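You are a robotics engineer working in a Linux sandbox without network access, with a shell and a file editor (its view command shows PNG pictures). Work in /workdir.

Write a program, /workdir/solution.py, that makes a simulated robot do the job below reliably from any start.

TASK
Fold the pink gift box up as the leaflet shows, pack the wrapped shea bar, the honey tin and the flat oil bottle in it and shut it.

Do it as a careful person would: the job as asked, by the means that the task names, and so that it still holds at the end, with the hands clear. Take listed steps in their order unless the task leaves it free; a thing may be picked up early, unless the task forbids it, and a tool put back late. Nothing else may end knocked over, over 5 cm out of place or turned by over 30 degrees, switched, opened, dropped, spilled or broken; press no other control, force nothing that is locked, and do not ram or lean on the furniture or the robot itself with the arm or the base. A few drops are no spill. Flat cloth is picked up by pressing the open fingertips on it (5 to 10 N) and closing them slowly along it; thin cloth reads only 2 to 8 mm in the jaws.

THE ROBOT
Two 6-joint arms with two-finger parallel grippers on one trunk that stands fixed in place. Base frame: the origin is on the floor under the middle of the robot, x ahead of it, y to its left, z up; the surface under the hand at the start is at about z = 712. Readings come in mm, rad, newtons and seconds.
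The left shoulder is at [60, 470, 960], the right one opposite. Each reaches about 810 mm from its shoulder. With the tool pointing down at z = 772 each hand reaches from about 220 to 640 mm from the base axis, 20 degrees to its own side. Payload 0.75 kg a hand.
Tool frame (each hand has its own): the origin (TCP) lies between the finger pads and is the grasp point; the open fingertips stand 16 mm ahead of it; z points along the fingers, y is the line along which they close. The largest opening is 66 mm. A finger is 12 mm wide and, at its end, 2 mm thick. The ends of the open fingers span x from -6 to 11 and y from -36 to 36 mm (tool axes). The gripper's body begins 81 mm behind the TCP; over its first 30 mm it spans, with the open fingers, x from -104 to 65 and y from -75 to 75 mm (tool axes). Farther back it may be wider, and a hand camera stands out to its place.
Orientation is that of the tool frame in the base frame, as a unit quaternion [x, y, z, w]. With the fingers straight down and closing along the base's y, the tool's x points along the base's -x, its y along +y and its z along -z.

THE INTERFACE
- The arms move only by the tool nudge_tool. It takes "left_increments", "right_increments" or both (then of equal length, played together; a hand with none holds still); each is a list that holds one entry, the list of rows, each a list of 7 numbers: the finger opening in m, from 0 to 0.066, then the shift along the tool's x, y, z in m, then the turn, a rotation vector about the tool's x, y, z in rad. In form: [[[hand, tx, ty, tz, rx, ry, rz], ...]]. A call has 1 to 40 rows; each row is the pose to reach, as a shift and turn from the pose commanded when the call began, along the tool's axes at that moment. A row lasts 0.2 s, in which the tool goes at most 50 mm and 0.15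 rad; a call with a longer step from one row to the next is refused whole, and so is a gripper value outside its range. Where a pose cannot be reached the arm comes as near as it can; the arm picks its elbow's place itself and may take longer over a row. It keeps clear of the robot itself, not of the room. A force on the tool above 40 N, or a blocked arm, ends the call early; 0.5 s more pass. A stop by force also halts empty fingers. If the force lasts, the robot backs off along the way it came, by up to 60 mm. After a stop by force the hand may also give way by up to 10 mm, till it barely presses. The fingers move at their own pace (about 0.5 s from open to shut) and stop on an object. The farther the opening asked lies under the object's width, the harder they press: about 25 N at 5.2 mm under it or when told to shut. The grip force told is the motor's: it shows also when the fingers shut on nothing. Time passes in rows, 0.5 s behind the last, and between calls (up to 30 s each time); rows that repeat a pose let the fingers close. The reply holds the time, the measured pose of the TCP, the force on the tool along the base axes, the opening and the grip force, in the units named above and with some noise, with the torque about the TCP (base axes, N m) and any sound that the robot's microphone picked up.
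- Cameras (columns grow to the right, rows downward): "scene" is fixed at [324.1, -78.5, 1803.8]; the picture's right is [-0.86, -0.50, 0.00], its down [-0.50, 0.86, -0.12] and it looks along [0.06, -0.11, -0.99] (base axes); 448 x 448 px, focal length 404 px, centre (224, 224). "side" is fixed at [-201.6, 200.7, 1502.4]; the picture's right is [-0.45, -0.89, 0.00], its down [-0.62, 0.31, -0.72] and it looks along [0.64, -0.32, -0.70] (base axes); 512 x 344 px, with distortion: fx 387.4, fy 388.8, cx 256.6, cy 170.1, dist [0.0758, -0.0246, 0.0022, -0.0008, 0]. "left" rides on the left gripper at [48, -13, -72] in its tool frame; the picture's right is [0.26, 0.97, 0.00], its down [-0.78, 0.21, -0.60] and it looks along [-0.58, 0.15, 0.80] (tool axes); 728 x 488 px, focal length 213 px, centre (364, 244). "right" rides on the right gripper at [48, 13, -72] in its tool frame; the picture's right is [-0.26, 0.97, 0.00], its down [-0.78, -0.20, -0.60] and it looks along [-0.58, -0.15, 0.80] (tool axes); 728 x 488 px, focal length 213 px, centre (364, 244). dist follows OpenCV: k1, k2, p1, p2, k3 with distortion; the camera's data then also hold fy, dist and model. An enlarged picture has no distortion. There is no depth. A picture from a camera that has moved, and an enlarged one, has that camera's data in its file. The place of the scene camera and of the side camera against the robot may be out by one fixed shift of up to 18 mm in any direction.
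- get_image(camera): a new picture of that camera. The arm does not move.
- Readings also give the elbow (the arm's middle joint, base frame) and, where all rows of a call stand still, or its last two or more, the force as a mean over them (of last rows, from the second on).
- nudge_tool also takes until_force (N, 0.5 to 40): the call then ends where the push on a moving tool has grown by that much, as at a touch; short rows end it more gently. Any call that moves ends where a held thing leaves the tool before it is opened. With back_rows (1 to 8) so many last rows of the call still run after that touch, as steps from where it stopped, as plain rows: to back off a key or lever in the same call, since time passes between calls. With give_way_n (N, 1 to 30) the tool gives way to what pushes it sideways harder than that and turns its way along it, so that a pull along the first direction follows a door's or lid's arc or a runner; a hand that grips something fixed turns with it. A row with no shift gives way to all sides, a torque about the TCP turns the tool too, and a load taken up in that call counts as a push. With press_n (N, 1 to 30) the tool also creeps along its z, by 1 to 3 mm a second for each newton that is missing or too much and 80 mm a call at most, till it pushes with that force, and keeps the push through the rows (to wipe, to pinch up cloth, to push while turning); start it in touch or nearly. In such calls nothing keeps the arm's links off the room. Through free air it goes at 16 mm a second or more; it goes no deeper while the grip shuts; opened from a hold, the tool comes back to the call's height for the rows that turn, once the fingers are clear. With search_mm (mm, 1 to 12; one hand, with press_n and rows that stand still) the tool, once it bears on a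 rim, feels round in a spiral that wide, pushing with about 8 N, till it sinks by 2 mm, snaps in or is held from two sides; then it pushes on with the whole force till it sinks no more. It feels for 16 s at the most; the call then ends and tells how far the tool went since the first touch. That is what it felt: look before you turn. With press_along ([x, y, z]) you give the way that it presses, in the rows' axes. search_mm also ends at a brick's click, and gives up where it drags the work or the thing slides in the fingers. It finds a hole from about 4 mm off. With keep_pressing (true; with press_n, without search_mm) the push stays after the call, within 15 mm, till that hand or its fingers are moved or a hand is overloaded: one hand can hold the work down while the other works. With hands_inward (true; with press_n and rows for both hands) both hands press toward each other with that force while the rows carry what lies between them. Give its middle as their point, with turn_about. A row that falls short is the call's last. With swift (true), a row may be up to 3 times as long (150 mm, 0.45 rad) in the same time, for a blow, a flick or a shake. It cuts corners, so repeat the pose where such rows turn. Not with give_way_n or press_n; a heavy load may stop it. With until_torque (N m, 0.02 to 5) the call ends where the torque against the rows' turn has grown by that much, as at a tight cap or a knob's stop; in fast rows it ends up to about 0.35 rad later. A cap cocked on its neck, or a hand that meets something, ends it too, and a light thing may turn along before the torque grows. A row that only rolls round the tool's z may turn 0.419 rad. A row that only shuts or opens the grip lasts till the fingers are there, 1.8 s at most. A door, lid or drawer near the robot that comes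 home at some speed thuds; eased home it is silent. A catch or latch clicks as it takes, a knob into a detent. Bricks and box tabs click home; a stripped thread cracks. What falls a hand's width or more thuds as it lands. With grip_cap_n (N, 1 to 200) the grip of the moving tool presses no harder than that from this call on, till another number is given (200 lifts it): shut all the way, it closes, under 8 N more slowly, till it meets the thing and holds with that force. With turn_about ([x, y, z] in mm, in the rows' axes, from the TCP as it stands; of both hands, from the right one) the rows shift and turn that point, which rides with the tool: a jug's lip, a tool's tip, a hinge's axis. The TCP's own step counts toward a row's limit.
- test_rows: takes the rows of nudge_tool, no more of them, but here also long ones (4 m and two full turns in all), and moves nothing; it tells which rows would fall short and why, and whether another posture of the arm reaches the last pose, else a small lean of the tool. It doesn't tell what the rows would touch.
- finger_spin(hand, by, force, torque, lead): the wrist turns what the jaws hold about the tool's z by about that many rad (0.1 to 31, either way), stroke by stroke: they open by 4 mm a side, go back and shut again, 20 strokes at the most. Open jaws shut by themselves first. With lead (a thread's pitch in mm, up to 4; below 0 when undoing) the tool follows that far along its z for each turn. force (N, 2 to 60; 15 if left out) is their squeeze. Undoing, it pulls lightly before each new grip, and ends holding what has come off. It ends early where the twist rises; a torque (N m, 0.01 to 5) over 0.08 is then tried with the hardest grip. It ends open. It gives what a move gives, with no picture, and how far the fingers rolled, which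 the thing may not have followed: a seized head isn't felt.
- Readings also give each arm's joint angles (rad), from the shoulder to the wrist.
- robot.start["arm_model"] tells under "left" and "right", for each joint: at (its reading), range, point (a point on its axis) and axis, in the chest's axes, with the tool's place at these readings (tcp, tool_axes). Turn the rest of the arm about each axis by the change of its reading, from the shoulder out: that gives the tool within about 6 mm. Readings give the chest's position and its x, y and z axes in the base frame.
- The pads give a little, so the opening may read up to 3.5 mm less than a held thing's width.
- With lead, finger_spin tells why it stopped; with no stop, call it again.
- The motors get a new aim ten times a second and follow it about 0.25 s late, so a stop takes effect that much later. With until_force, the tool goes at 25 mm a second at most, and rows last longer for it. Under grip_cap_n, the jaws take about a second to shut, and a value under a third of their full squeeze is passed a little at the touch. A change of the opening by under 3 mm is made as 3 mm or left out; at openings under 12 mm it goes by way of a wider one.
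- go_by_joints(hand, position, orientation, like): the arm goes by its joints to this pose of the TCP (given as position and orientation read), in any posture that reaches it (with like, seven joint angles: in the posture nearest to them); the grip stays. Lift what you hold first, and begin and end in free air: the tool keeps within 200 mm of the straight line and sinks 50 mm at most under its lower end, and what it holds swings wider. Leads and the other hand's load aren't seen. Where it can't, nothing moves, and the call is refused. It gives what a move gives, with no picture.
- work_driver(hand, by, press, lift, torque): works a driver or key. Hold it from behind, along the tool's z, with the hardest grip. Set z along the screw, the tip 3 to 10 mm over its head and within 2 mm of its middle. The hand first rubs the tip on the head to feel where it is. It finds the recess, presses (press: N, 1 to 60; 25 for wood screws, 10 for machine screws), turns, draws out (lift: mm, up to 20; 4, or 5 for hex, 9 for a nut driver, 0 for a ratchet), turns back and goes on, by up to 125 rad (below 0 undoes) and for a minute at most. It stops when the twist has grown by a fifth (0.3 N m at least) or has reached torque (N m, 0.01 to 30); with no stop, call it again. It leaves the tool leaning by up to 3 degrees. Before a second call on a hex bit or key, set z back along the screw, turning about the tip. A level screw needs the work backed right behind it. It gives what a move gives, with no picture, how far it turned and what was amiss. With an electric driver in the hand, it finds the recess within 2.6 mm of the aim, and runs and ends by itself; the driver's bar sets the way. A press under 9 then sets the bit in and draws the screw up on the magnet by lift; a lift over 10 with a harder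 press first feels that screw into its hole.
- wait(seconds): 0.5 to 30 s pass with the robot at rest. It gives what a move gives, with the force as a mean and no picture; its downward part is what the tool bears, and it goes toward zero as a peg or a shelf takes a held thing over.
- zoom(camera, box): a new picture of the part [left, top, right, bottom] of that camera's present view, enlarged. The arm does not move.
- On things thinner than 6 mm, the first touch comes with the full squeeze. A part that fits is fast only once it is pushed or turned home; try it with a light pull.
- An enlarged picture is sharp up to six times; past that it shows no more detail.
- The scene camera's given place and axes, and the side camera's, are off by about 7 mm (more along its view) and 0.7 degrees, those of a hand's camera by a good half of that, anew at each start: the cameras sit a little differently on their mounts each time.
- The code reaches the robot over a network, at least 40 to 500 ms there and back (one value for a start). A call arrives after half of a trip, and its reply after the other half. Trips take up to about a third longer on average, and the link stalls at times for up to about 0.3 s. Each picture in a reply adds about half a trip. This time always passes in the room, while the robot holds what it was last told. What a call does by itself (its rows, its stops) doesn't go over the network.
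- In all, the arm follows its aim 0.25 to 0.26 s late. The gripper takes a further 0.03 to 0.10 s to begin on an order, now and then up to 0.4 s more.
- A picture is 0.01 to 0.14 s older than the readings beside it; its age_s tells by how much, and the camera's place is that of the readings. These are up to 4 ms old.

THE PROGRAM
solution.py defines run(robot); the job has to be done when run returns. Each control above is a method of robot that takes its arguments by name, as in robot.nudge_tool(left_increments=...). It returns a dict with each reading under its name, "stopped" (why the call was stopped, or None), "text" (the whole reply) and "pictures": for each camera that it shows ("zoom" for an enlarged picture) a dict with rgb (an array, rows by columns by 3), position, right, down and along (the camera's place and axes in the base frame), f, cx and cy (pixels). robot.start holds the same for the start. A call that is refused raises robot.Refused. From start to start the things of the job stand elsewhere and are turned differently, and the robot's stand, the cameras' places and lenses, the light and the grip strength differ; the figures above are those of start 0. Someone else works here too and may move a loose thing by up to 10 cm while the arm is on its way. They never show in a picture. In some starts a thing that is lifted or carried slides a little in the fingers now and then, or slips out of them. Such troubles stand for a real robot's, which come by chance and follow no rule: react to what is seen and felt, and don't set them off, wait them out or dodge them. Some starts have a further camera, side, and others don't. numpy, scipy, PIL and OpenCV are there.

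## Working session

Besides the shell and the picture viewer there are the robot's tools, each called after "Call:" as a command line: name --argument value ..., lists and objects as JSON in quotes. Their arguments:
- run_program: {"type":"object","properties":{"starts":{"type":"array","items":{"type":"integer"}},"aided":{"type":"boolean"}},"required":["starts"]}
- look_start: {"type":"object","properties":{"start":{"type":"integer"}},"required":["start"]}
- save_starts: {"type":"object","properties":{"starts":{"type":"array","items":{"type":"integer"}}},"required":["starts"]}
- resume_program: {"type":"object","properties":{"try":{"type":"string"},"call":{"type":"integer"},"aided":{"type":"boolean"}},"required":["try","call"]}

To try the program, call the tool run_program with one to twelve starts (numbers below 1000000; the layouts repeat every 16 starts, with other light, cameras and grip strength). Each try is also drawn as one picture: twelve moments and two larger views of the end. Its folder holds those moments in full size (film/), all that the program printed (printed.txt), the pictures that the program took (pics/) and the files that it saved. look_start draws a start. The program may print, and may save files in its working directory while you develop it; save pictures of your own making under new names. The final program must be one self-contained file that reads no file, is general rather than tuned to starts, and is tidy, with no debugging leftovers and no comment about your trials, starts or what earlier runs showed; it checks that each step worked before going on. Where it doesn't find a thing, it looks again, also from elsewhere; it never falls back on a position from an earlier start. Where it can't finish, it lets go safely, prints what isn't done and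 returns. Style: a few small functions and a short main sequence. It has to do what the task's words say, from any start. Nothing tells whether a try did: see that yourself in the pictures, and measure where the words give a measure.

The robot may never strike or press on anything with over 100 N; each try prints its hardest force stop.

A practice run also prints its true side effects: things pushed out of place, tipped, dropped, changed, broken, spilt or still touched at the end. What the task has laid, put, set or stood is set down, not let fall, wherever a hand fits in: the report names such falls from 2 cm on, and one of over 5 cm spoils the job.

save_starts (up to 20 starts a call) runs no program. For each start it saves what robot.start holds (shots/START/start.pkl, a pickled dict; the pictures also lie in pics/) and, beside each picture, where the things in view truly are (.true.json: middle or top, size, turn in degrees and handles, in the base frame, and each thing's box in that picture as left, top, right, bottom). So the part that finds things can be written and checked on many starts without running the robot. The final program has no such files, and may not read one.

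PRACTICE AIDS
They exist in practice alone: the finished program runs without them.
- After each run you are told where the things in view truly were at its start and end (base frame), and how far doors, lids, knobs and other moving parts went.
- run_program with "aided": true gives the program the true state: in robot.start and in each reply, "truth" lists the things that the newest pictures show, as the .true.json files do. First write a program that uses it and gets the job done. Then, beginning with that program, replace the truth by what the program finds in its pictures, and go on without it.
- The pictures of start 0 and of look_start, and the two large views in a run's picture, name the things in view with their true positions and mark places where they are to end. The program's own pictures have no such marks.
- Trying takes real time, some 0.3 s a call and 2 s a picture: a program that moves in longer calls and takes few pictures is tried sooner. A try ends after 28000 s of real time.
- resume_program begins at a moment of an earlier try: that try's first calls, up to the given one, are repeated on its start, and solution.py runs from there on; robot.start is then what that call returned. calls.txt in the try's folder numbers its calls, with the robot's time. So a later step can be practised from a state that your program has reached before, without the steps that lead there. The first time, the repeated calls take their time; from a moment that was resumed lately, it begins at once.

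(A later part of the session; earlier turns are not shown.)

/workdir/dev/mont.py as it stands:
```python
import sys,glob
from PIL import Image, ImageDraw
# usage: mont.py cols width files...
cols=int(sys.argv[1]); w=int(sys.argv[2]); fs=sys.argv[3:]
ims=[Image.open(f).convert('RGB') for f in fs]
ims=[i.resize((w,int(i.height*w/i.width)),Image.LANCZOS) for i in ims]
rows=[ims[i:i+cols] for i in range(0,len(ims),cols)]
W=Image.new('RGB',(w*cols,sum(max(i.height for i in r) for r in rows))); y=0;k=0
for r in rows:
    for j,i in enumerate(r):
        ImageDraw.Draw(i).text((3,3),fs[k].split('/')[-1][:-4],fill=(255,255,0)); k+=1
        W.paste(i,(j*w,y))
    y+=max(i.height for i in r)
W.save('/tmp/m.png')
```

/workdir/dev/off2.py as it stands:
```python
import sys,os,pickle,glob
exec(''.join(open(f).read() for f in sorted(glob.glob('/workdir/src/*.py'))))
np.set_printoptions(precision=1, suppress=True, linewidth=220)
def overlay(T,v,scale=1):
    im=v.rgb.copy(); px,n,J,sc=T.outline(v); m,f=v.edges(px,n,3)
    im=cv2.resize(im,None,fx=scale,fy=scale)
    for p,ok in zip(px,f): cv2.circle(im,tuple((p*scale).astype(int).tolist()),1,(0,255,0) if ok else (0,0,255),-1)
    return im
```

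View /workdir/runs/089_start115/film.png

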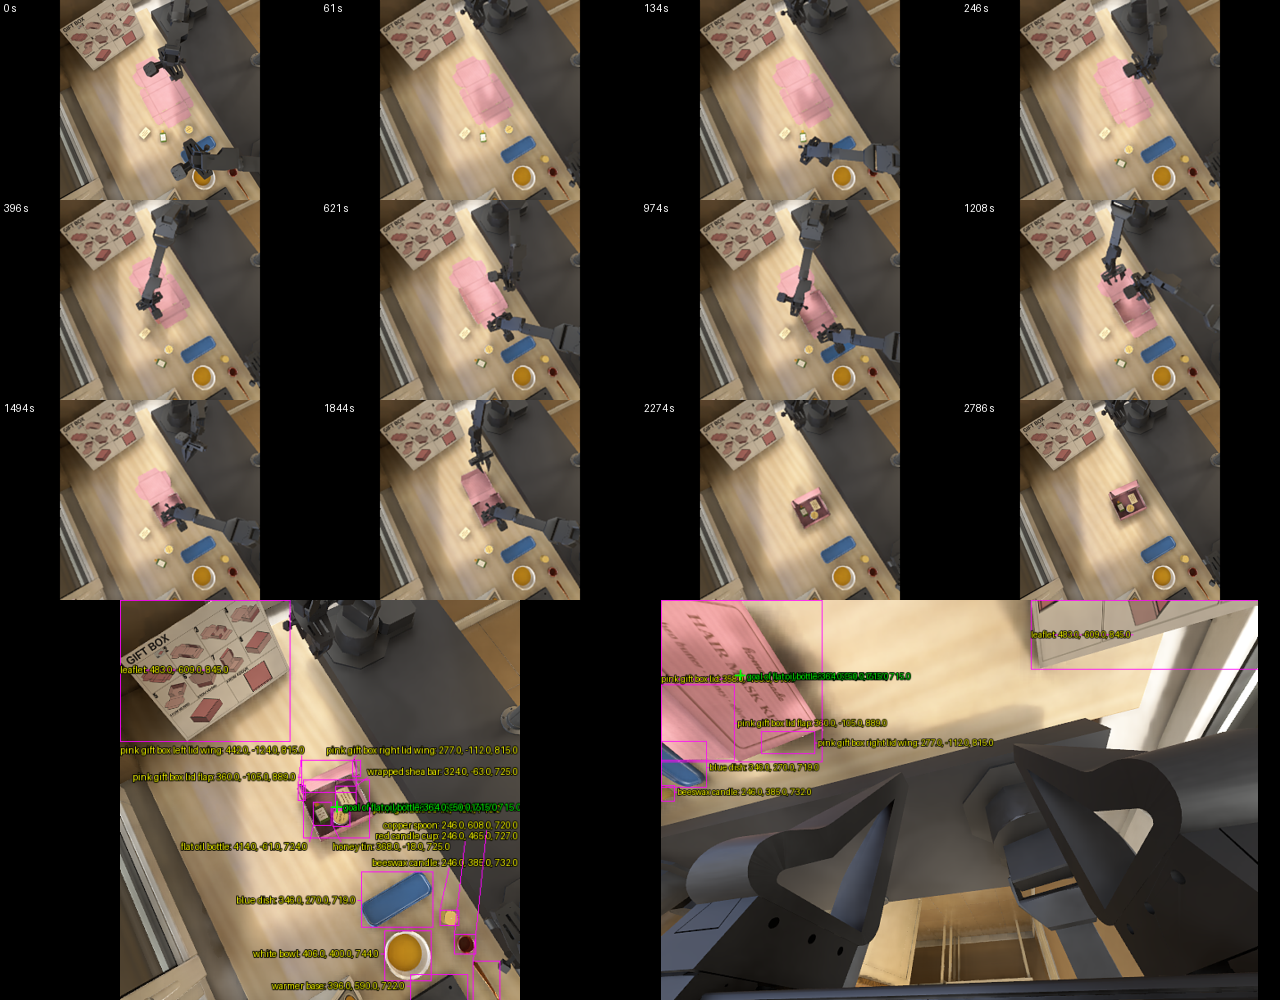

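View /tmp/leaf.png

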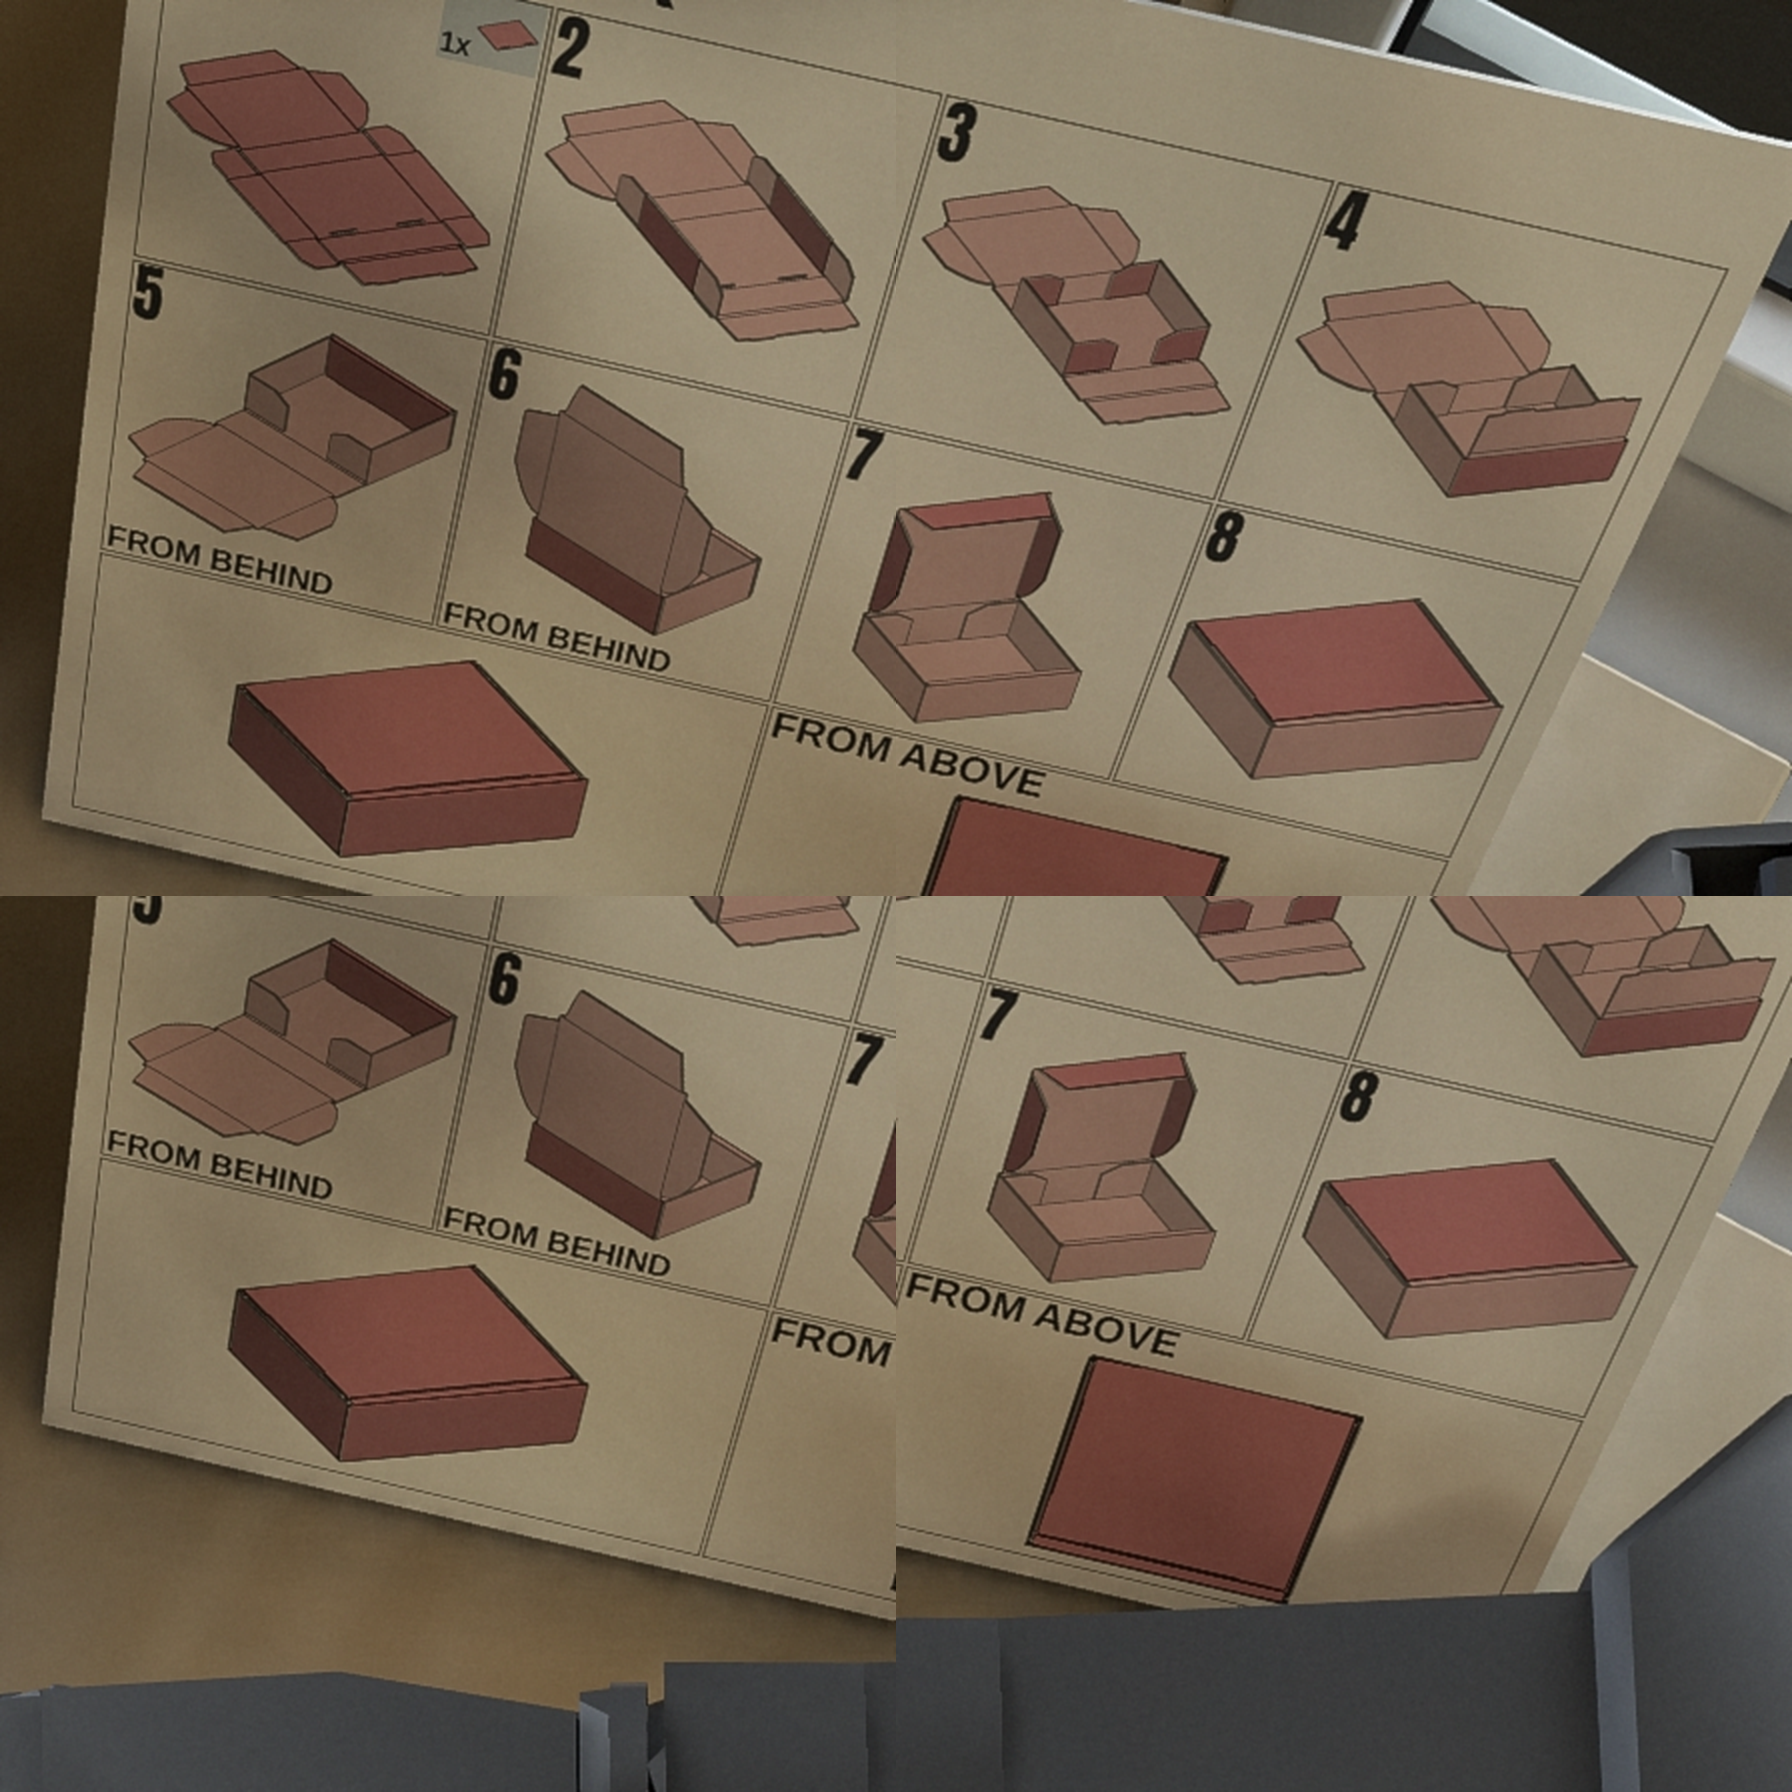

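```bash
cd /workdir && sed -n '815,900p' runs/089_start115/calls.txt | cut -c1-170; ls runs/089_start115/pics | grep png | sort -n | tail -45 | tr '\n' ' '; cat dev/b2.sh dev/h2.py
```

```text
815 2202.4 s nudge_tool
816 2203.7 s nudge_tool
817 2204.9 s nudge_tool
818 2206.2 s nudge_tool
819 2207.5 s nudge_tool
820 2209.4 s nudge_tool
821 2210.9 s nudge_tool
822 2212.4 s nudge_tool
823 2213.9 s nudge_tool
824 2224.8 s wait
825 2227.8 s nudge_tool
826 2228.9 s nudge_tool
827 2230.4 s nudge_tool
828 2238.5 s nudge_tool
829 2249.4 s wait
830 2252.5 s nudge_tool
831 2252.8 s get_image
832 2256.5 s nudge_tool
833 2256.8 s get_image
834 2259.5 s nudge_tool
835 2261.8 s nudge_tool
836 2263.2 s nudge_tool
837 2265.5 s nudge_tool
838 2274.4 s nudge_tool
839 2275.6 s go_by_joints
840 2276.9 s nudge_tool
841 2282.1 s nudge_tool
842 2282.4 s get_image
843 2291.6 s nudge_tool
844 2292.9 s nudge_tool
845 2293.2 s get_image
846 2303.8 s nudge_tool
847 2307.6 s nudge_tool
848 2308.7 s go_by_joints
849 2310.0 s nudge_tool
850 2310.3 s get_image
851 2319.6 s nudge_tool
852 2320.9 s nudge_tool
853 2323.0 s nudge_tool
854 2331.5 s nudge_tool
855 2333.0 s nudge_tool
856 2334.5 s nudge_tool
857 2336.0 s nudge_tool
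858 2337.4 s nudge_tool
859 2338.9 s nudge_tool
860 2340.4 s nudge_tool
861 2341.8 s nudge_tool
862 2343.2 s nudge_tool
863 2345.5 s nudge_tool
864 2347.0 s nudge_tool
865 2349.3 s nudge_tool
866 2356.2 s nudge_tool
867 2357.4 s go_by_joints
868 2358.6 s nudge_tool
869 2367.6 s nudge_tool
870 2369.1 s nudge_tool
871 2370.2 s go_by_joints
872 2371.4 s nudge_tool
873 2376.6 s nudge_tool
874 2376.9 s get_image
875 2386.1 s nudge_tool
876 2387.4 s nudge_tool
877 2387.8 s get_image
878 2397.9 s nudge_tool
879 2402.9 s nudge_tool
880 2403.3 s get_image
881 2410.1 s nudge_tool
882 2412.2 s nudge_tool
883 2421.1 s nudge_tool
884 2422.7 s nudge_tool
885 2424.1 s nudge_tool
886 2425.6 s nudge_tool
887 2427.1 s nudge_tool
888 2428.6 s nudge_tool
889 2430.0 s nudge_tool
890 2431.3 s nudge_tool
891 2432.8 s nudge_tool
892 2435.1 s nudge_tool
893 2436.6 s nudge_tool
894 2438.8 s nudge_tool
895 2445.8 s nudge_tool
896 2446.9 s go_by_joints
897 2448.2 s nudge_tool
898 2457.2 s nudge_tool
899 2458.7 s nudge_tool
900 2459.8 s go_by_joints
725_right.png 740_right.png 743_right.png 746_right.png 749_right.png 759_right.png 762_right.png 777_right.png 779_right.png 786_zoom.png 788_left.png 797_zoom.png 799_left.png 801_left.png 816_zoom.png 819_left.png 821_left.png 835_zoom.png 837_left.png 839_left.png 852_zoom.png 854_right.png 856_right.png 860_left.png 894_right.png 896_right.png 906_right.png 909_right.png 914_left.png 938_right.png 941_right.png 945_left.png 968_right.png 970_right.png 973_left.png 998_right.png 1000_right.png 1003_left.png 1006_right.png 1008_right.png 1016_right.png 1020_left.png 1045_right.png 1047_right.png 1050_left.png #!/bin/sh
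# build solution.py from src, the harness and the arguments of go()
cd /workdir; cat src/*.py dev/h2.py > solution.py; echo "def run(robot): go(robot,$1)" >> solution.py; python3 -m py_compile solution.py

# ---------------------------------------------------------------- development harness
import builtins,pickle,re,sys,time,traceback
np.set_printoptions(precision=1, suppress=True, linewidth=220)
_LOG=open('log.txt','w'); _LOG2=open('log2.txt','w')
def log2(*a,**k): builtins.print(*a,**k,file=_LOG2,flush=True)
def print(*a,**k): builtins.print(*a,**k,file=_LOG,flush=True); log2(*a,**k)
SHORT={('side',-1):('left side','LS'),('side',1):('right side','RS'),('ear',-1,-1):('left front ear','LFE'),('ear',1,-1):('right front ear','RFE'),('ear',-1,1):('left back ear','LBE'),('ear',1,1):('right back ear','RBE'),'front':('front wall','FW'),'top':('wall top','WT'),'inner':('inner wall','IW'),'back':('back wall','BW'),'lid':('lid','LID'),'flap':('lid flap','FLAP'),('wing',-1):('left lid wing','LW'),('wing',1):('right lid wing','RW')}
D=dict(n=0,clock=0,seen={},last={},step=0); _T0=time.time()
def tang(k):
    t=D['seen'].get('pink gift box '+SHORT[k][0]); return t and t['now']
def tr(full=True):
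    b=D['seen'].get('pink gift box'); cur={}
    if b: cur['box']='(%d %d %d y%d t%d)'%(*b['centre'],b['yaw'],b['tilt'])
    cur.update({k:'%s=%d'%(v[1],round(tang(k))) for k,v in SHORT.items() if tang(k) is not None})
    for k in('honey tin','flat oil bottle','wrapped shea bar'):
        t=D['seen'].get(k)
        if t and not full: cur[k]='%s(%d %d %d y%d t%d)'%(k.split()[-1],*t['centre'],t.get('yaw',0),t.get('tilt',0))
    last=D['last']
    if not full: D['last']=cur
    return ' '.join(v for k,v in cur.items() if (full and not v.endswith('=0')) or (not full and last.get(k)!=v))
def save(g):
    d=dict(D=D,state=g.tracker.state,cov=g.tracker.cov,arms=[a.__dict__ for a in g.arms],items=[(i.place,i.yaw,i.boxed) for i in g.items],
           rest={k:v for k,v in g.__dict__.items() if isinstance(v,(int,float,bool,tuple)) and k!='arms'})
    with open('states.pkl','ab') as f: pickle.dump(d,f)
_call=Rig.call
def call(g,tool,**k):
    try: r=_call(g,tool,**k)
    except g.robot.Refused as e: D['n']+=1; print('   REFUSED',tool,e); raise
    D['n']+=1; D['clock']=r.get('clock',D['clock']); D['seen'].update({x['name']:x for x in r.get('truth') or []})
    m=[l for l in r['text'].split('\n') if not re.match('clock|left_|right_|chest |(left|right) joints allow|[0-9.]+ times|taken|stopped in|stops so far|$',l)]
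    if m and tool not in('zoom','get_image'): print('   TEXT',D['n'],[l[:150] for l in m])
    return r
Rig.call=call
_play=Rig.play
def play(g,paths,**o):
    try: _play(g,paths,**o)
    finally:
        for a in paths:
            p,R=a.pose(); b=g.box; f=sys._getframe(1); names=[]
            while len(names)<2: 
                if f.f_code.co_name not in('move','wrapped'): names.append(f.f_code.co_name)
                f=f.f_back
            log2(D['n'],a.name[0].upper(),'%.0fs'%D['clock'],'/'.join(names),(p-b.origin)@b.R,'e',(p-a.aim[0])@b.R,'F',np.round(a.force).astype(int),'w',a.width,'%.0fN'%a.squeeze,tr(False))
Rig.play=play
_fit=Tracker.fit
def fit(T,view,loose=()):
    ok=_fit(T,view,loose); (log2 if ok else print)('   fit',D['n'],ok); return ok
Tracker.fit=fit
_update=Tracker.update
def update(T,views,loose=()):
    with open('looks.pkl','ab') as f: pickle.dump(dict(n=D['n'],state=T.state.copy(),cov=T.cov.copy(),loose=loose,truth={k:tang(k) for k in SHORT},box=D['seen'].get('pink gift box'),
        views=[(v.arm and v.arm.name,v.reading,v.given[0]) for v in views]),f)
    return _update(T,views,loose)
Tracker.update=update
_match=Item.match
def match(it,*a,**k):
    r=_match(it,*a,**k)
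    if k.get('alone'): it.score=r[0]
    return r
Item.match=match
def est(g,loose):
    b=g.box; t=D['seen'].get('pink gift box'); s='(%d %d y%.0f)'%(*b.origin[:2],b.yaw)
    if t:
        s+=' err %s %.1f'%(b.origin[:2]-t['centre'][:2],(b.yaw-t['yaw']+180)%360-180)
    for k in CREASES:
        if k in loose or (tang(k) is not None and abs(tang(k)-b.angles[k])>6): s+=' %s=%.0f'%(SHORT[k][1],b.angles[k])+('/%.0f'%tang(k) if tang(k) is not None else '')
    return s
def wrap(name):
    f=globals()[name]
    def wrapped(g,*a,**k):
        save(g); n=D['n']; lab=' '.join(x.name.split()[-1] if isinstance(x,(Arm,Item)) else SHORT[x][1] if isinstance(x,(str,tuple)) and all(isinstance(y,(str,int)) for y in x) and x in SHORT else '%.0f'%x if isinstance(x,(int,float)) else '' for x in a)
        try: r=f(g,*a,**k)
        except Exception as e: print(n,name,lab,'RAISED',repr(e)[:120],tr()); raise
        more=''
        if name=='look': more=est(g,a[1:])
        elif name in('find_items','take','set_down','drag'):
            for i in g.items if name=='find_items' else [x for x in a if isinstance(x,Item)]:
                t=D['seen'].get(i.name); more+=' %s s%.2f'%(i.name.split()[-1],getattr(i,'score',0))+(' %s%s t%d'%(np.round(t['centre']).astype(int),np.round(i.place-t['centre'][:2]).astype(int) if name!='set_down' else '',t.get('tilt',0)) if t else ' %s'%i.place)
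            if name!='find_items': more+=' w%.1f'%a[0].width
        elif name in('press_tabs_home','roll_front_in','swing_lid','tuck_flap','press_lid'): more=tr()
        print(n,'%ds'%D['clock'],name,lab.strip(),more); return r
    globals()[name]=wrapped
for _n in 'look stroke crease pinch_and_lead take set_down drag hold roll_front_in press_tabs_home swing_lid tuck_flap find_items'.split(): wrap(_n)
def resume(robot,run,n):
    f=open('/workdir/runs/%s/states.pkl'%run,'rb')
    while True:
        d=pickle.load(f)
        if d['D']['n']==n: break
    start=robot.start; first=pickle.load(open('/workdir/runs/%s/start.pkl'%run,'rb')); pickle.dump(first,open('start.pkl','wb'))
    class B: start=first
    g=Rig(B); g.robot=robot; g.__dict__.update(d['rest']); D.update(d['D']); k=len(d['state']); g.tracker.state[:k]=d['state']; g.tracker.cov[:k,:k]=d['cov']
    for a,x in zip(g.arms,d['arms']): a.__dict__.update({k:v for k,v in x.items() if k not in('error','range')})
    for i,x in zip(g.items,d['items']): i.place,i.yaw=x[:2]; i.boxed=x[-1] if len(x)>2 else False; i.score=0
    return g
def attempt(rig,step,what,tries=[4]):
    for _ in range(tries[0]):
        try: step(rig); return True
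        except (Failed,rig.robot.Refused) as t: print('Trouble',what,str(t)[:100]); rig.let_go()
    return False
def go(robot,frm=None,until=99,step=None,tries=2):
    attempt.__defaults__[0][0]=tries
    if frm: g=resume(robot,*frm)
    else: pickle.dump(robot.start,open('start.pkl','wb')); g=Rig(robot); D['seen'].update({x['name']:x for x in robot.start.get('truth') or []})
    try:
        for i,(s,what) in enumerate(STEPS):
            if (D['step'] if step is None else step)<=i<=until:
                D['step']=i; save(g); print('=====',i,s.__name__,'call',D['n'],'%ds'%D['clock'],'real %ds'%(time.time()-_T0),tr())
                if not attempt(g,s,what): print('GAVE UP'); break
        else: g.park(*g.arms)
    except Exception: print(traceback.format_exc())
    D['step']+=1; save(g); print('===== end call',D['n'],'%ds'%D['clock'],'real %ds'%(time.time()-_T0),tr())
```

```bash
cd /workdir/runs/089_start115/pics && python3 ../../../dev/mont.py 3 520 777_right.png 779_right.png 852_zoom.png 854_right.png 856_right.png 860_left.png 894_right.png 896_right.png 906_right.png; sed -n '785,830p' ../calls.txt | tr '\n' ';'; cat /workdir/dev/relook.py | head -50; cat /workdir/dev/fake.py | head -40
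```

```text
785 2125.3 s nudge_tool;786 2126.7 s nudge_tool;787 2128.4 s nudge_tool;788 2130.1 s nudge_tool;789 2136.0 s nudge_tool;790 2136.4 s zoom;791 2141.9 s nudge_tool;792 2142.2 s get_image;793 2147.2 s nudge_tool;794 2147.6 s get_image;795 2152.5 s nudge_tool;796 2159.9 s nudge_tool;797 2160.3 s get_image;798 2165.4 s nudge_tool;799 2167.6 s nudge_tool;800 2176.6 s nudge_tool;801 2180.9 s nudge_tool;802 2182.4 s nudge_tool;803 2183.8 s nudge_tool;804 2185.3 s nudge_tool;805 2186.8 s nudge_tool;806 2188.3 s nudge_tool;807 2189.8 s nudge_tool;808 2191.1 s nudge_tool;809 2192.7 s nudge_tool;810 2194.2 s nudge_tool;811 2195.9 s nudge_tool;812 2197.1 s nudge_tool;813 2199.4 s nudge_tool;814 2200.9 s nudge_tool;815 2202.4 s nudge_tool;816 2203.7 s nudge_tool;817 2204.9 s nudge_tool;818 2206.2 s nudge_tool;819 2207.5 s nudge_tool;820 2209.4 s nudge_tool;821 2210.9 s nudge_tool;822 2212.4 s nudge_tool;823 2213.9 s nudge_tool;824 2224.8 s wait;825 2227.8 s nudge_tool;826 2228.9 s nudge_tool;827 2230.4 s nudge_tool;828 2238.5 s nudge_tool;829 2249.4 s wait;830 2252.5 s nudge_tool;# replay the looks of runs offline: relook.py run... (env N=call to draw overlays)
exec(open('/workdir/dev/off2.py').read())
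import json
from PIL import Image
SH={('side',-1):'LS',('side',1):'RS',('ear',-1,-1):'LFE',('ear',1,-1):'RFE',('ear',-1,1):'LBE',('ear',1,1):'RBE','front':'FW','top':'WT','inner':'IW','back':'BW','lid':'LID','flap':'FLAP',('wing',-1):'LW',('wing',1):'RW'}
def looks(run):
    f=open(f'/workdir/runs/{run}/looks.pkl','rb')
    while True:
        try: yield pickle.load(f)
        except EOFError: return
for run in sys.argv[1:]:
    start=pickle.load(open(f'/workdir/runs/{run}/start.pkl','rb')); arms={n:Arm(n,start) for n in('left','right')}; T=Tracker(list(arms.values()))
    pics=[(j,json.load(open(j))) for j in sorted(glob.glob(f'/workdir/runs/{run}/pics/*.json')) if 'true' not in j]
    for d in looks(run):
        if os.environ.get('N') and str(d['n']) not in os.environ['N'].split(',') or d['n']<int(os.environ.get('FROM',0)): continue
        k=len(d['state']); T.state[:k]=d['state']; T.cov[:k,:k]=d['cov']; views=[]
        for name,reading,pos in d['views']:
            j,meta=min(pics,key=lambda p:np.linalg.norm(np.array(p[1]['position'])-pos)+(0 if name or 'zoom' in p[0] else 99))
            if not name: break
            a=arms[name]; a.read,a.q=reading
            views.append(View({**meta,'rgb':np.array(Image.open(j[:-4]+'png').convert('RGB'))},a))
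        else:
            ok=T.update(views,d['loose']); b=T.box; t=d['box']
            s=' '.join('%s=%.0f/%.0f'%(SH[k],b.angles[k],d['truth'][k]) for k in SH if d['truth'][k] is not None and (k in d['loose'] or abs(b.angles[k]-d['truth'][k])>6))
            print(run,d['n'],ok,'%d/%d in %.2f ar %.2f s %.0f'%T.quality,t and (b.origin[:2]-t['centre'][:2]),t and '%.1f'%((b.yaw-t['yaw']+180)%360-180),s)
            if os.environ.get('N'):
                for k,v in enumerate(views): Image.fromarray(overlay(T,v,2)[:620]).save('/tmp/o_%d_%d.png'%(d['n'],k))
exec(open('/workdir/dev/off2.py').read())
sys.path.insert(0,'/workdir/dev')
from lay import things
import time
class Bot:
    def __init__(s,n): s.start=pickle.load(open(f'/workdir/shots/{n}/start.pkl','rb'))
class Fake(Rig):
    def __init__(s,n=15):
        Rig.__init__(s,Bot(n)); s.reset()
        for a in s.arms: a.sure=True
    def reset(s): s.worst={}; s.gap=999
    def call(s,*a,**k): pass
    def play(s,paths,**o):
        for arm,path in paths.items():
            for pose in path:
                tip,R,_=pose
                q,miss=arm.solve(tip,R,arm.aim_q)
                body=tip+(BODY-TIP)@R.T
                r={'lo':(q-arm.range[:,0]).min(),'hi':(arm.range[:,1]-q).min(),'miss':1-miss,'trunk':off_trunk(tip,R)/100}
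                k=min(r,key=r.get)
                if r[k]<s.worst.get(arm.name,(9,))[0]: s.worst[arm.name]=(float(round(r[k],2)),k,int(np.argmin(np.minimum(q-arm.range[:,0],arm.range[:,1]-q))),np.round(tip).tolist(),sys._getframe(1).f_code.co_name)
                arm.commands([pose]); s.gap=min(s.gap,gap([pose],[s.other(arm).aim]))
            arm.aim=path[-1]; arm.q=arm.aim_q; arm.read=arm.chain(arm.q)[:2]; arm.width=arm.aim[2]
    def guarded(s,arm,path,rows=3): s.play({arm:path})
    def put(s,x,y,yaw,angles={}):
        s.tracker.state[42:45]=x,y,yaw
        for k,v in angles.items(): s.tracker.assume(k,v)
    def rep(s,name): print('%-16s gap %4.0f'%(name,s.gap),s.worst); s.reset()
def log2(*a): pass
def look(rig,arm,*loose):
    box=rig.box; faces=dict(zip(box.frames(),box.faces()[::2])); wanted=np.vstack([faces[n] for n in loose or ['base']])
    for slant in [share * box.way(*PANELS[loose[0]][2]) for share in (-0.7, 0.45)] if loose else [0 * UP]:
        t=time.time(); pose=next(outlooks(rig,arm,wanted,box.rims()[::8],slant)); eye=pose[0]+pose[1]@arm.eye; k=np.argmin(abs(LEANS-pose[1]).sum((1,2))); d=eye-wanted.mean(0)
        if VERBOSE: print('   look',arm.name,loose,'slant',slant[:2],'got',np.round(d[:2]/d[2],2).tolist(),round(np.linalg.norm(d)),'%.2f %.2f'%(in_sight(arm,eye,wanted)[k],in_sight(arm,eye,box.rims()[::8])[k]),'%.1fs'%(time.time()-t))
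        rig.travel(arm,*pose)
    return rig.box
VERBOSE=os.environ.get('V')
```

View /tmp/m.png

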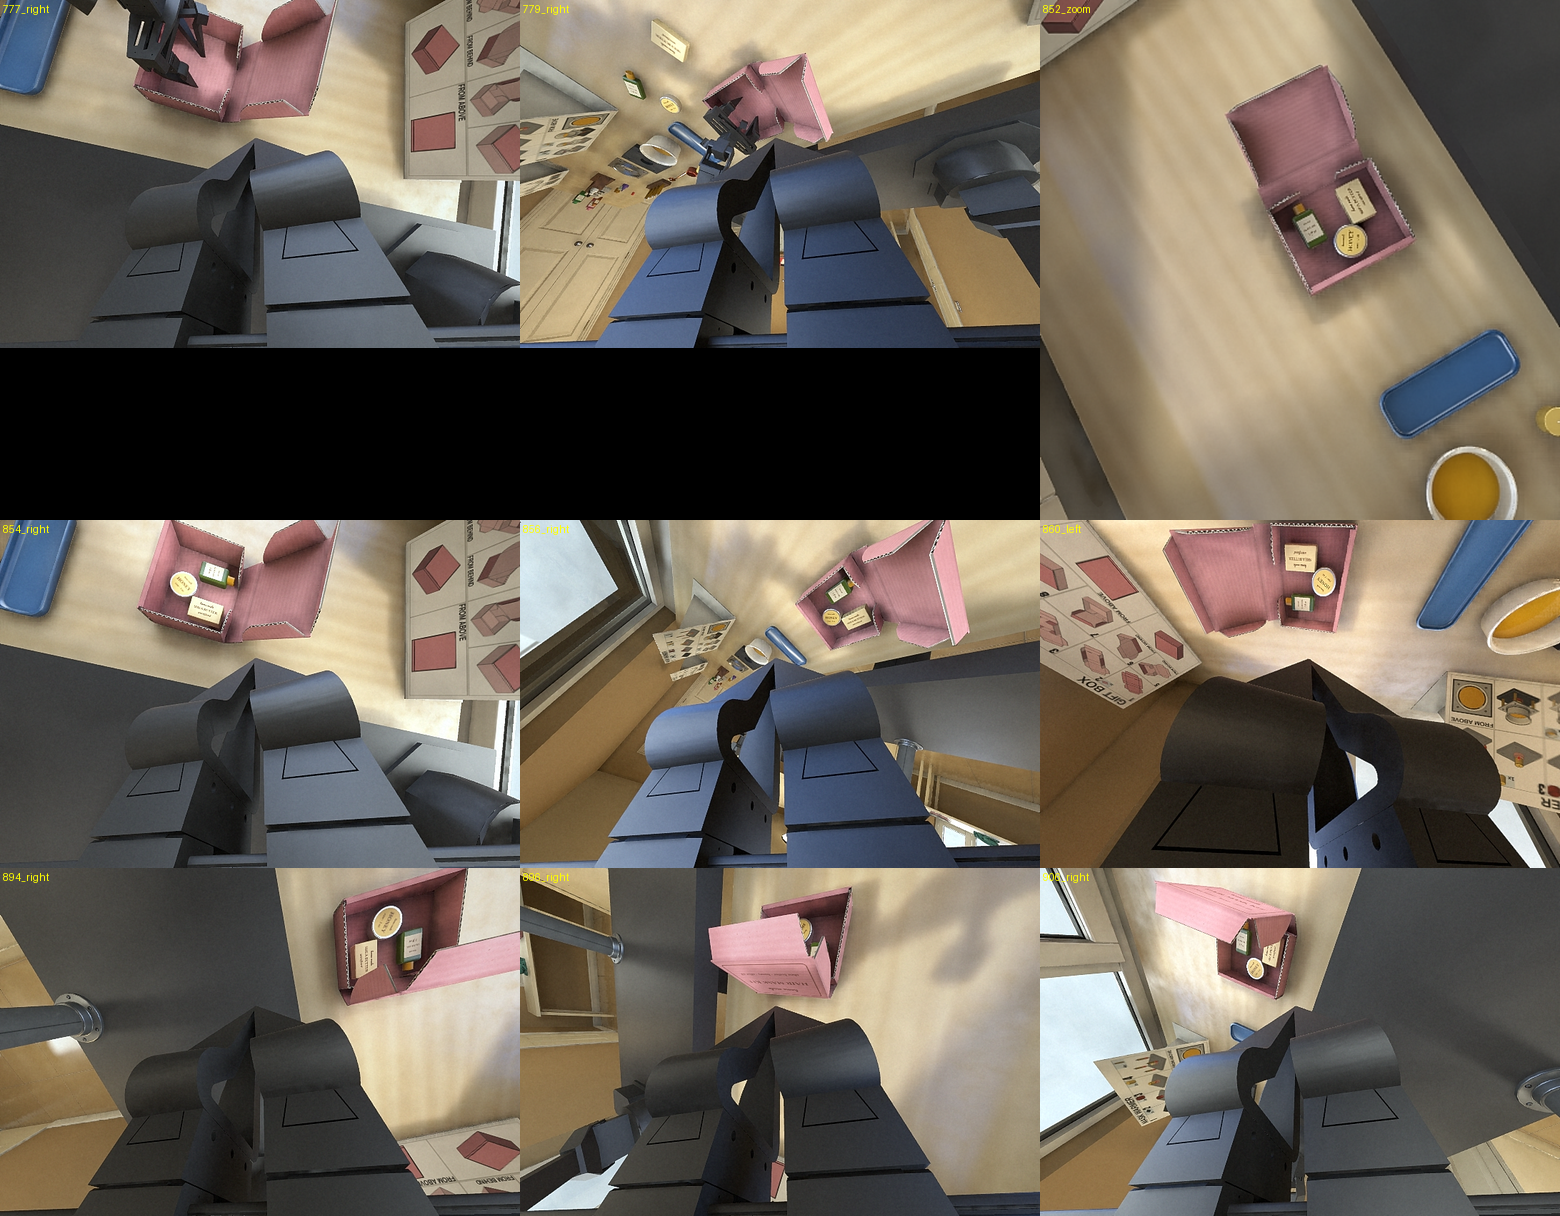

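```bash
cd /workdir && dev/b2.sh "until=9,tries=2" && echo ok
```

```text
ok
```

Call:
run_program --starts '[115,110,113]' --aided true

```text
start 115: the program ran to its end; ended at 2309 s after 853 calls; force stops 0; side effects: none; picture: runs/090_start115/film.png
truly, at the start (base frame, mm): pink gift box middle [354.0, -92.0, 713.0], turned 180.0 degrees; wrapped shea bar middle [573.0, 36.0, 722.0], turned 21.0 degrees; pink gift box inside top [354.0, -93.0, 715.0], turned 180.0 degrees; honey tin middle [335.0, 146.0, 722.0], turned -177.0 degrees; flat oil bottle middle [488.0, 104.0, 721.0], turned 157.0 degrees; blue dish middle [346.0, 270.0, 719.0], turned 0.0 degrees; white bowl middle [406.0, 400.0, 744.0], turned 0.0 degrees; pink gift box back wall middle [354.0, -187.0, 713.0], turned to -0.0 degrees (shut 90.0, open 0.0); pink gift box right side middle [243.0, -91.0, 713.0], turned to 0.0 degrees (shut 90.0, open 0.0); pink gift box right back ear middle [243.0, -186.0, 713.0], turned to 0.0 degrees (shut 90.0, open 0.0); pink gift box inner wall middle [355.0, 59.0, 713.0], turned to 0.0 degrees (shut 90.0, open 0.0); beeswax candle middle [246.0, 385.0, 732.0], turned 0.0 degrees; pink gift box front wall middle [355.0, 4.0, 713.0], turned to -0.0 degrees (shut 90.0, open 0.0); pink gift box left side middle [465.0, -92.0, 713.0], turned to 0.0 degrees (shut 90.0, open 0.0); pink gift box left back ear middle [464.0, -187.0, 713.0], turned to 0.0 degrees (shut 90.0, open 0.0); pink gift box lid middle [353.0, -278.0, 713.0], turned to -0.0 degrees (shut 90.0, open 0.0)
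truly, at the end (base frame, mm): pink gift box middle [375.0, -9.0, 713.0], turned -180.0 degrees; wrapped shea bar middle [333.0, -36.0, 725.0], turned -89.0 degrees; pink gift box inside top [375.0, -11.0, 715.0], turned -180.0 degrees; honey tin middle [370.0, 17.0, 725.0], turned -123.0 degrees; flat oil bottle middle [418.0, -35.0, 724.0], turned -178.0 degrees; beeswax candle middle [246.0, 385.0, 732.0], turned 0.0 degrees; red candle cup middle [246.0, 465.0, 727.0], turned 0.0 degrees; white bowl middle [406.0, 400.0, 744.0], turned 0.0 degrees; blue dish middle [346.0, 270.0, 719.0], turned 0.0 degrees; copper spoon middle [246.0, 608.0, 720.0], turned 90.0 degrees; warmer base middle [396.0, 590.0, 722.0], turned -90.0 degrees; leaflet middle [483.0, -609.0, 845.0], turned -171.0 degrees; pink gift box right back ear middle [315.0, -78.0, 738.0], turned to 89.4 degrees (shut 90.0, open 0.0); pink gift box back wall middle [375.0, -82.0, 738.0], turned to 87.2 degrees (shut 90.0, open 0.0); pink gift box wall top middle [374.0, 60.0, 762.0], turned to 87.1 degrees (shut 90.0, open 0.0); pink gift box right front ear middle [317.0, 59.0, 738.0], turned to 89.6 degrees (shut 90.0, open 0.0)
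truly, parts that move: pink gift box back wall turns from 90 (shut) to 0 (open) degrees: -0 at the start, -0.7 to 90.6 on the way, 87.2 at the end; pink gift box right side turns from 90 (shut) to 0 (open) degrees: 0 at the start, 0 to 146.7 on the way, 89.2 at the end; pink gift box right back ear turns from 90 (shut) to 0 (open) degrees: 0 at the start, -27.9 to 134.9 on the way, 89.4 at the end; pink gift box inner wall turns from 90 (shut) to 0 (open) degrees: 0 at the start, 0 to 127.7 on the way, 92.1 at the end; pink gift box front wall turns from 90 (shut) to 0 (open) degrees: -0 at the start, -0.6 to 90.5 on the way, 89.4 at the end; pink gift box left side turns from 90 (shut) to 0 (open) degrees: 0 at the start, 0 to 141.8 on the way, 89.2 at the end; pink gift box left back ear turns from 90 (shut) to 0 (open) degrees: 0 at the start, -15.5 to 136.2 on the way, 89.4 at the end; pink gift box lid turns from 90 (shut) to 0 (open) degrees: -0 at the start, -0.7 to 90.3 on the way, 90.3 at the end

start 110: the program ran to its end; ended at 2148 s after 845 calls; force stops 0; side effects: none; picture: runs/090_start110/film.png
truly, at the start (base frame, mm): pink gift box middle [375.0, -56.0, 713.0], turned 153.0 degrees; wrapped shea bar middle [595.0, 45.0, 722.0], turned 18.0 degrees; pink gift box inside top [374.0, -57.0, 715.0], turned 153.0 degrees; honey tin middle [291.0, 159.0, 722.0], turned -103.0 degrees; flat oil bottle middle [553.0, 188.0, 721.0], turned 66.0 degrees; pink gift box back wall middle [331.0, -141.0, 713.0], turned to -0.0 degrees (shut 90.0, open 0.0); pink gift box right side middle [277.0, -5.0, 713.0], turned to 0.0 degrees (shut 90.0, open 0.0); pink gift box right back ear middle [233.0, -90.0, 713.0], turned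 to 0.0 degrees (shut 90.0, open 0.0); pink gift box front wall middle [419.0, 29.0, 713.0], turned to -0.0 degrees (shut 90.0, open 0.0); pink gift box left side middle [473.0, -106.0, 713.0], turned to 0.0 degrees (shut 90.0, open 0.0); pink gift box wall top middle [431.0, 54.0, 713.0], turned to -0.0 degrees (shut 90.0, open 0.0); pink gift box left back ear middle [430.0, -191.0, 713.0], turned to 0.0 degrees (shut 90.0, open 0.0); pink gift box right front ear middle [321.0, 81.0, 713.0], turned to -0.0 degrees (shut 90.0, open 0.0); blue dish middle [346.0, 270.0, 719.0], turned 0.0 degrees; pink gift box lid middle [290.0, -222.0, 713.0], turned to -0.0 degrees (shut 90.0, open 0.0); pink gift box inner wall middle [444.0, 78.0, 713.0], turned to 0.0 degrees (shut 90.0, open 0.0)
truly, at the end (base frame, mm): pink gift box middle [379.0, -10.0, 713.0], turned 178.0 degrees; wrapped shea bar middle [336.0, -34.0, 725.0], turned -93.0 degrees; pink gift box inside top [379.0, -12.0, 715.0], turned 178.0 degrees; honey tin middle [376.0, 19.0, 725.0], turned -44.0 degrees; flat oil bottle middle [418.0, -34.0, 724.0], turned -3.0 degrees; beeswax candle middle [246.0, 385.0, 732.0], turned 0.0 degrees; red candle cup middle [246.0, 465.0, 727.0], turned 0.0 degrees; white bowl middle [406.0, 400.0, 744.0], turned 0.0 degrees; blue dish middle [346.0, 270.0, 719.0], turned 0.0 degrees; copper spoon middle [246.0, 608.0, 720.0], turned 90.0 degrees; warmer base middle [396.0, 590.0, 722.0], turned -90.0 degrees; leaflet middle [520.0, -620.0, 845.0], turned -167.0 degrees; pink gift box right back ear middle [317.0, -76.0, 738.0], turned to 89.4 degrees (shut 90.0, open 0.0); pink gift box back wall middle [376.0, -83.0, 738.0], turned to 87.2 degrees (shut 90.0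, open 0.0); pink gift box right front ear middle [324.0, 60.0, 738.0], turned to 89.6 degrees (shut 90.0, open 0.0); pink gift box wall top middle [382.0, 58.0, 762.0], turned to 85.3 degrees (shut 90.0, open 0.0)
truly, parts that move: pink gift box back wall turns from 90 (shut) to 0 (open) degrees: -0 at the start, -0.9 to 90.5 on the way, 87.2 at the end; pink gift box right side turns from 90 (shut) to 0 (open) degrees: 0 at the start, 0 to 146.7 on the way, 89.2 at the end; pink gift box right back ear turns from 90 (shut) to 0 (open) degrees: 0 at the start, -27.9 to 134.2 on the way, 89.4 at the end; pink gift box front wall turns from 90 (shut) to 0 (open) degrees: -0 at the start, -0.5 to 90.6 on the way, 89.4 at the end; pink gift box left side turns from 90 (shut) to 0 (open) degrees: 0 at the start, 0 to 143.8 on the way, 89.2 at the end; pink gift box wall top turns from 90 (shut) to 0 (open) degrees: -0 at the start, -0.3 to 88.4 on the way, 85.3 at the end; pink gift box left back ear turns from 90 (shut) to 0 (open) degrees: 0 at the start, -20.8 to 135.4 on the way, 89.4 at the end; pink gift box right front ear turns from 90 (shut) to 0 (open) degrees: -0 at the start, -27.9 to 134.2 on the way, 89.6 at the end

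start 113: the program ran to its end; ended at 2222 s after 913 calls; force stops 0; side effects: none; picture: runs/090_start113/film.png
truly, at the start (base frame, mm): pink gift box middle [341.0, -232.0, 713.0], turned -114.0 degrees; wrapped shea bar middle [492.0, -30.0, 722.0], turned 173.0 degrees; pink gift box inside top [342.0, -233.0, 715.0], turned -114.0 degrees; honey tin middle [327.0, 35.0, 722.0], turned -100.0 degrees; flat oil bottle middle [465.0, 92.0, 721.0], turned 133.0 degrees; pink gift box lid middle [511.0, -308.0, 713.0], turned to 0.0 degrees (shut 90.0, open 0.0); pink gift box right lid wing middle [473.0, -401.0, 713.0], turned to 0.0 degrees (shut 90.0, open 0.0); pink gift box back wall middle [428.0, -271.0, 713.0], turned to -0.0 degrees (shut 90.0, open 0.0); pink gift box lid flap middle [589.0, -344.0, 713.0], turned to 0.0 degrees (shut 90.0, open 0.0); pink gift box right back ear middle [383.0, -372.0, 713.0], turned to 0.0 degrees (shut 90.0, open 0.0); pink gift box left lid wing middle [554.0, -218.0, 713.0], turned to 0.0 degrees (shut 90.0, open 0.0); blue dish middle [346.0, 220.0, 719.0], turned 0.0 degrees; pink gift box left back ear middle [473.0, -170.0, 713.0], turned to 0.0 degrees (shut 90.0, open 0.0); pink gift box right side middle [296.0, -333.0, 713.0], turned to 0.0 degrees (shut 90.0, open 0.0); leaflet middle [486.0, -603.0, 845.0], turned -177.0 degrees; pink gift box left front ear middle [297.0, -92.0, 713.0], turned to -0.0 degrees (shut 90.0, open 0.0)
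truly, at the end (base frame, mm): pink gift box middle [379.0, -7.0, 713.0], turned 177.0 degrees; wrapped shea bar middle [335.0, -35.0, 725.0], turned -95.0 degrees; pink gift box inside top [378.0, -9.0, 715.0], turned 177.0 degrees; honey tin middle [376.0, 20.0, 725.0], turned -5.0 degrees; flat oil bottle middle [418.0, -37.0, 724.0], turned -6.0 degrees; red candle cup middle [246.0, 415.0, 727.0], turned 0.0 degrees; beeswax candle middle [246.0, 335.0, 732.0], turned 0.0 degrees; white bowl middle [406.0, 350.0, 744.0], turned 0.0 degrees; copper spoon middle [246.0, 558.0, 720.0], turned 90.0 degrees; warmer base middle [396.0, 540.0, 722.0], turned -90.0 degrees; blue dish middle [346.0, 220.0, 719.0], turned 0.0 degrees; leaflet middle [486.0, -603.0, 845.0], turned -177.0 degrees; pink gift box right back ear middle [315.0, -72.0, 738.0], turned to 89.5 degrees (shut 90.0, open 0.0); pink gift box back wall middle [374.0, -79.0, 738.0], turned to 89.4 degrees (shut 90.0, open 0.0); pink gift box wall top middle [383.0, 62.0, 762.0], turned to 84.9 degrees (shut 90.0, open 0.0)
truly, parts that move: pink gift box lid turns from 90 (shut) to 0 (open) degrees: 0 at the start, -0.8 to 91.3 on the way, 91.3 at the end; pink gift box right lid wing turns from 90 (shut) to 0 (open) degrees: 0 at the start, 0 to 165.7 on the way, 90.2 at the end; pink gift box back wall turns from 90 (shut) to 0 (open) degrees: -0 at the start, -0.3 to 90.5 on the way, 89.4 at the end; pink gift box lid flap turns from 90 (shut) to 0 (open) degrees: 0 at the start, 0 to 136.3 on the way, 88.8 at the end; pink gift box right back ear turns from 90 (shut) to 0 (open) degrees: 0 at the start, -26.4 to 134.5 on the way, 89.5 at the end; pink gift box left lid wing turns from 90 (shut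) to 0 (open) degrees: 0 at the start, 0 to 163 on the way, 90.5 at the end; pink gift box left back ear turns from 90 (shut) to 0 (open) degrees: 0 at the start, -14.3 to 135.2 on the way, 89.5 at the end; pink gift box right side turns from 90 (shut) to 0 (open) degrees: 0 at the start, 0 to 145.7 on the way, 89.2 at the end
```

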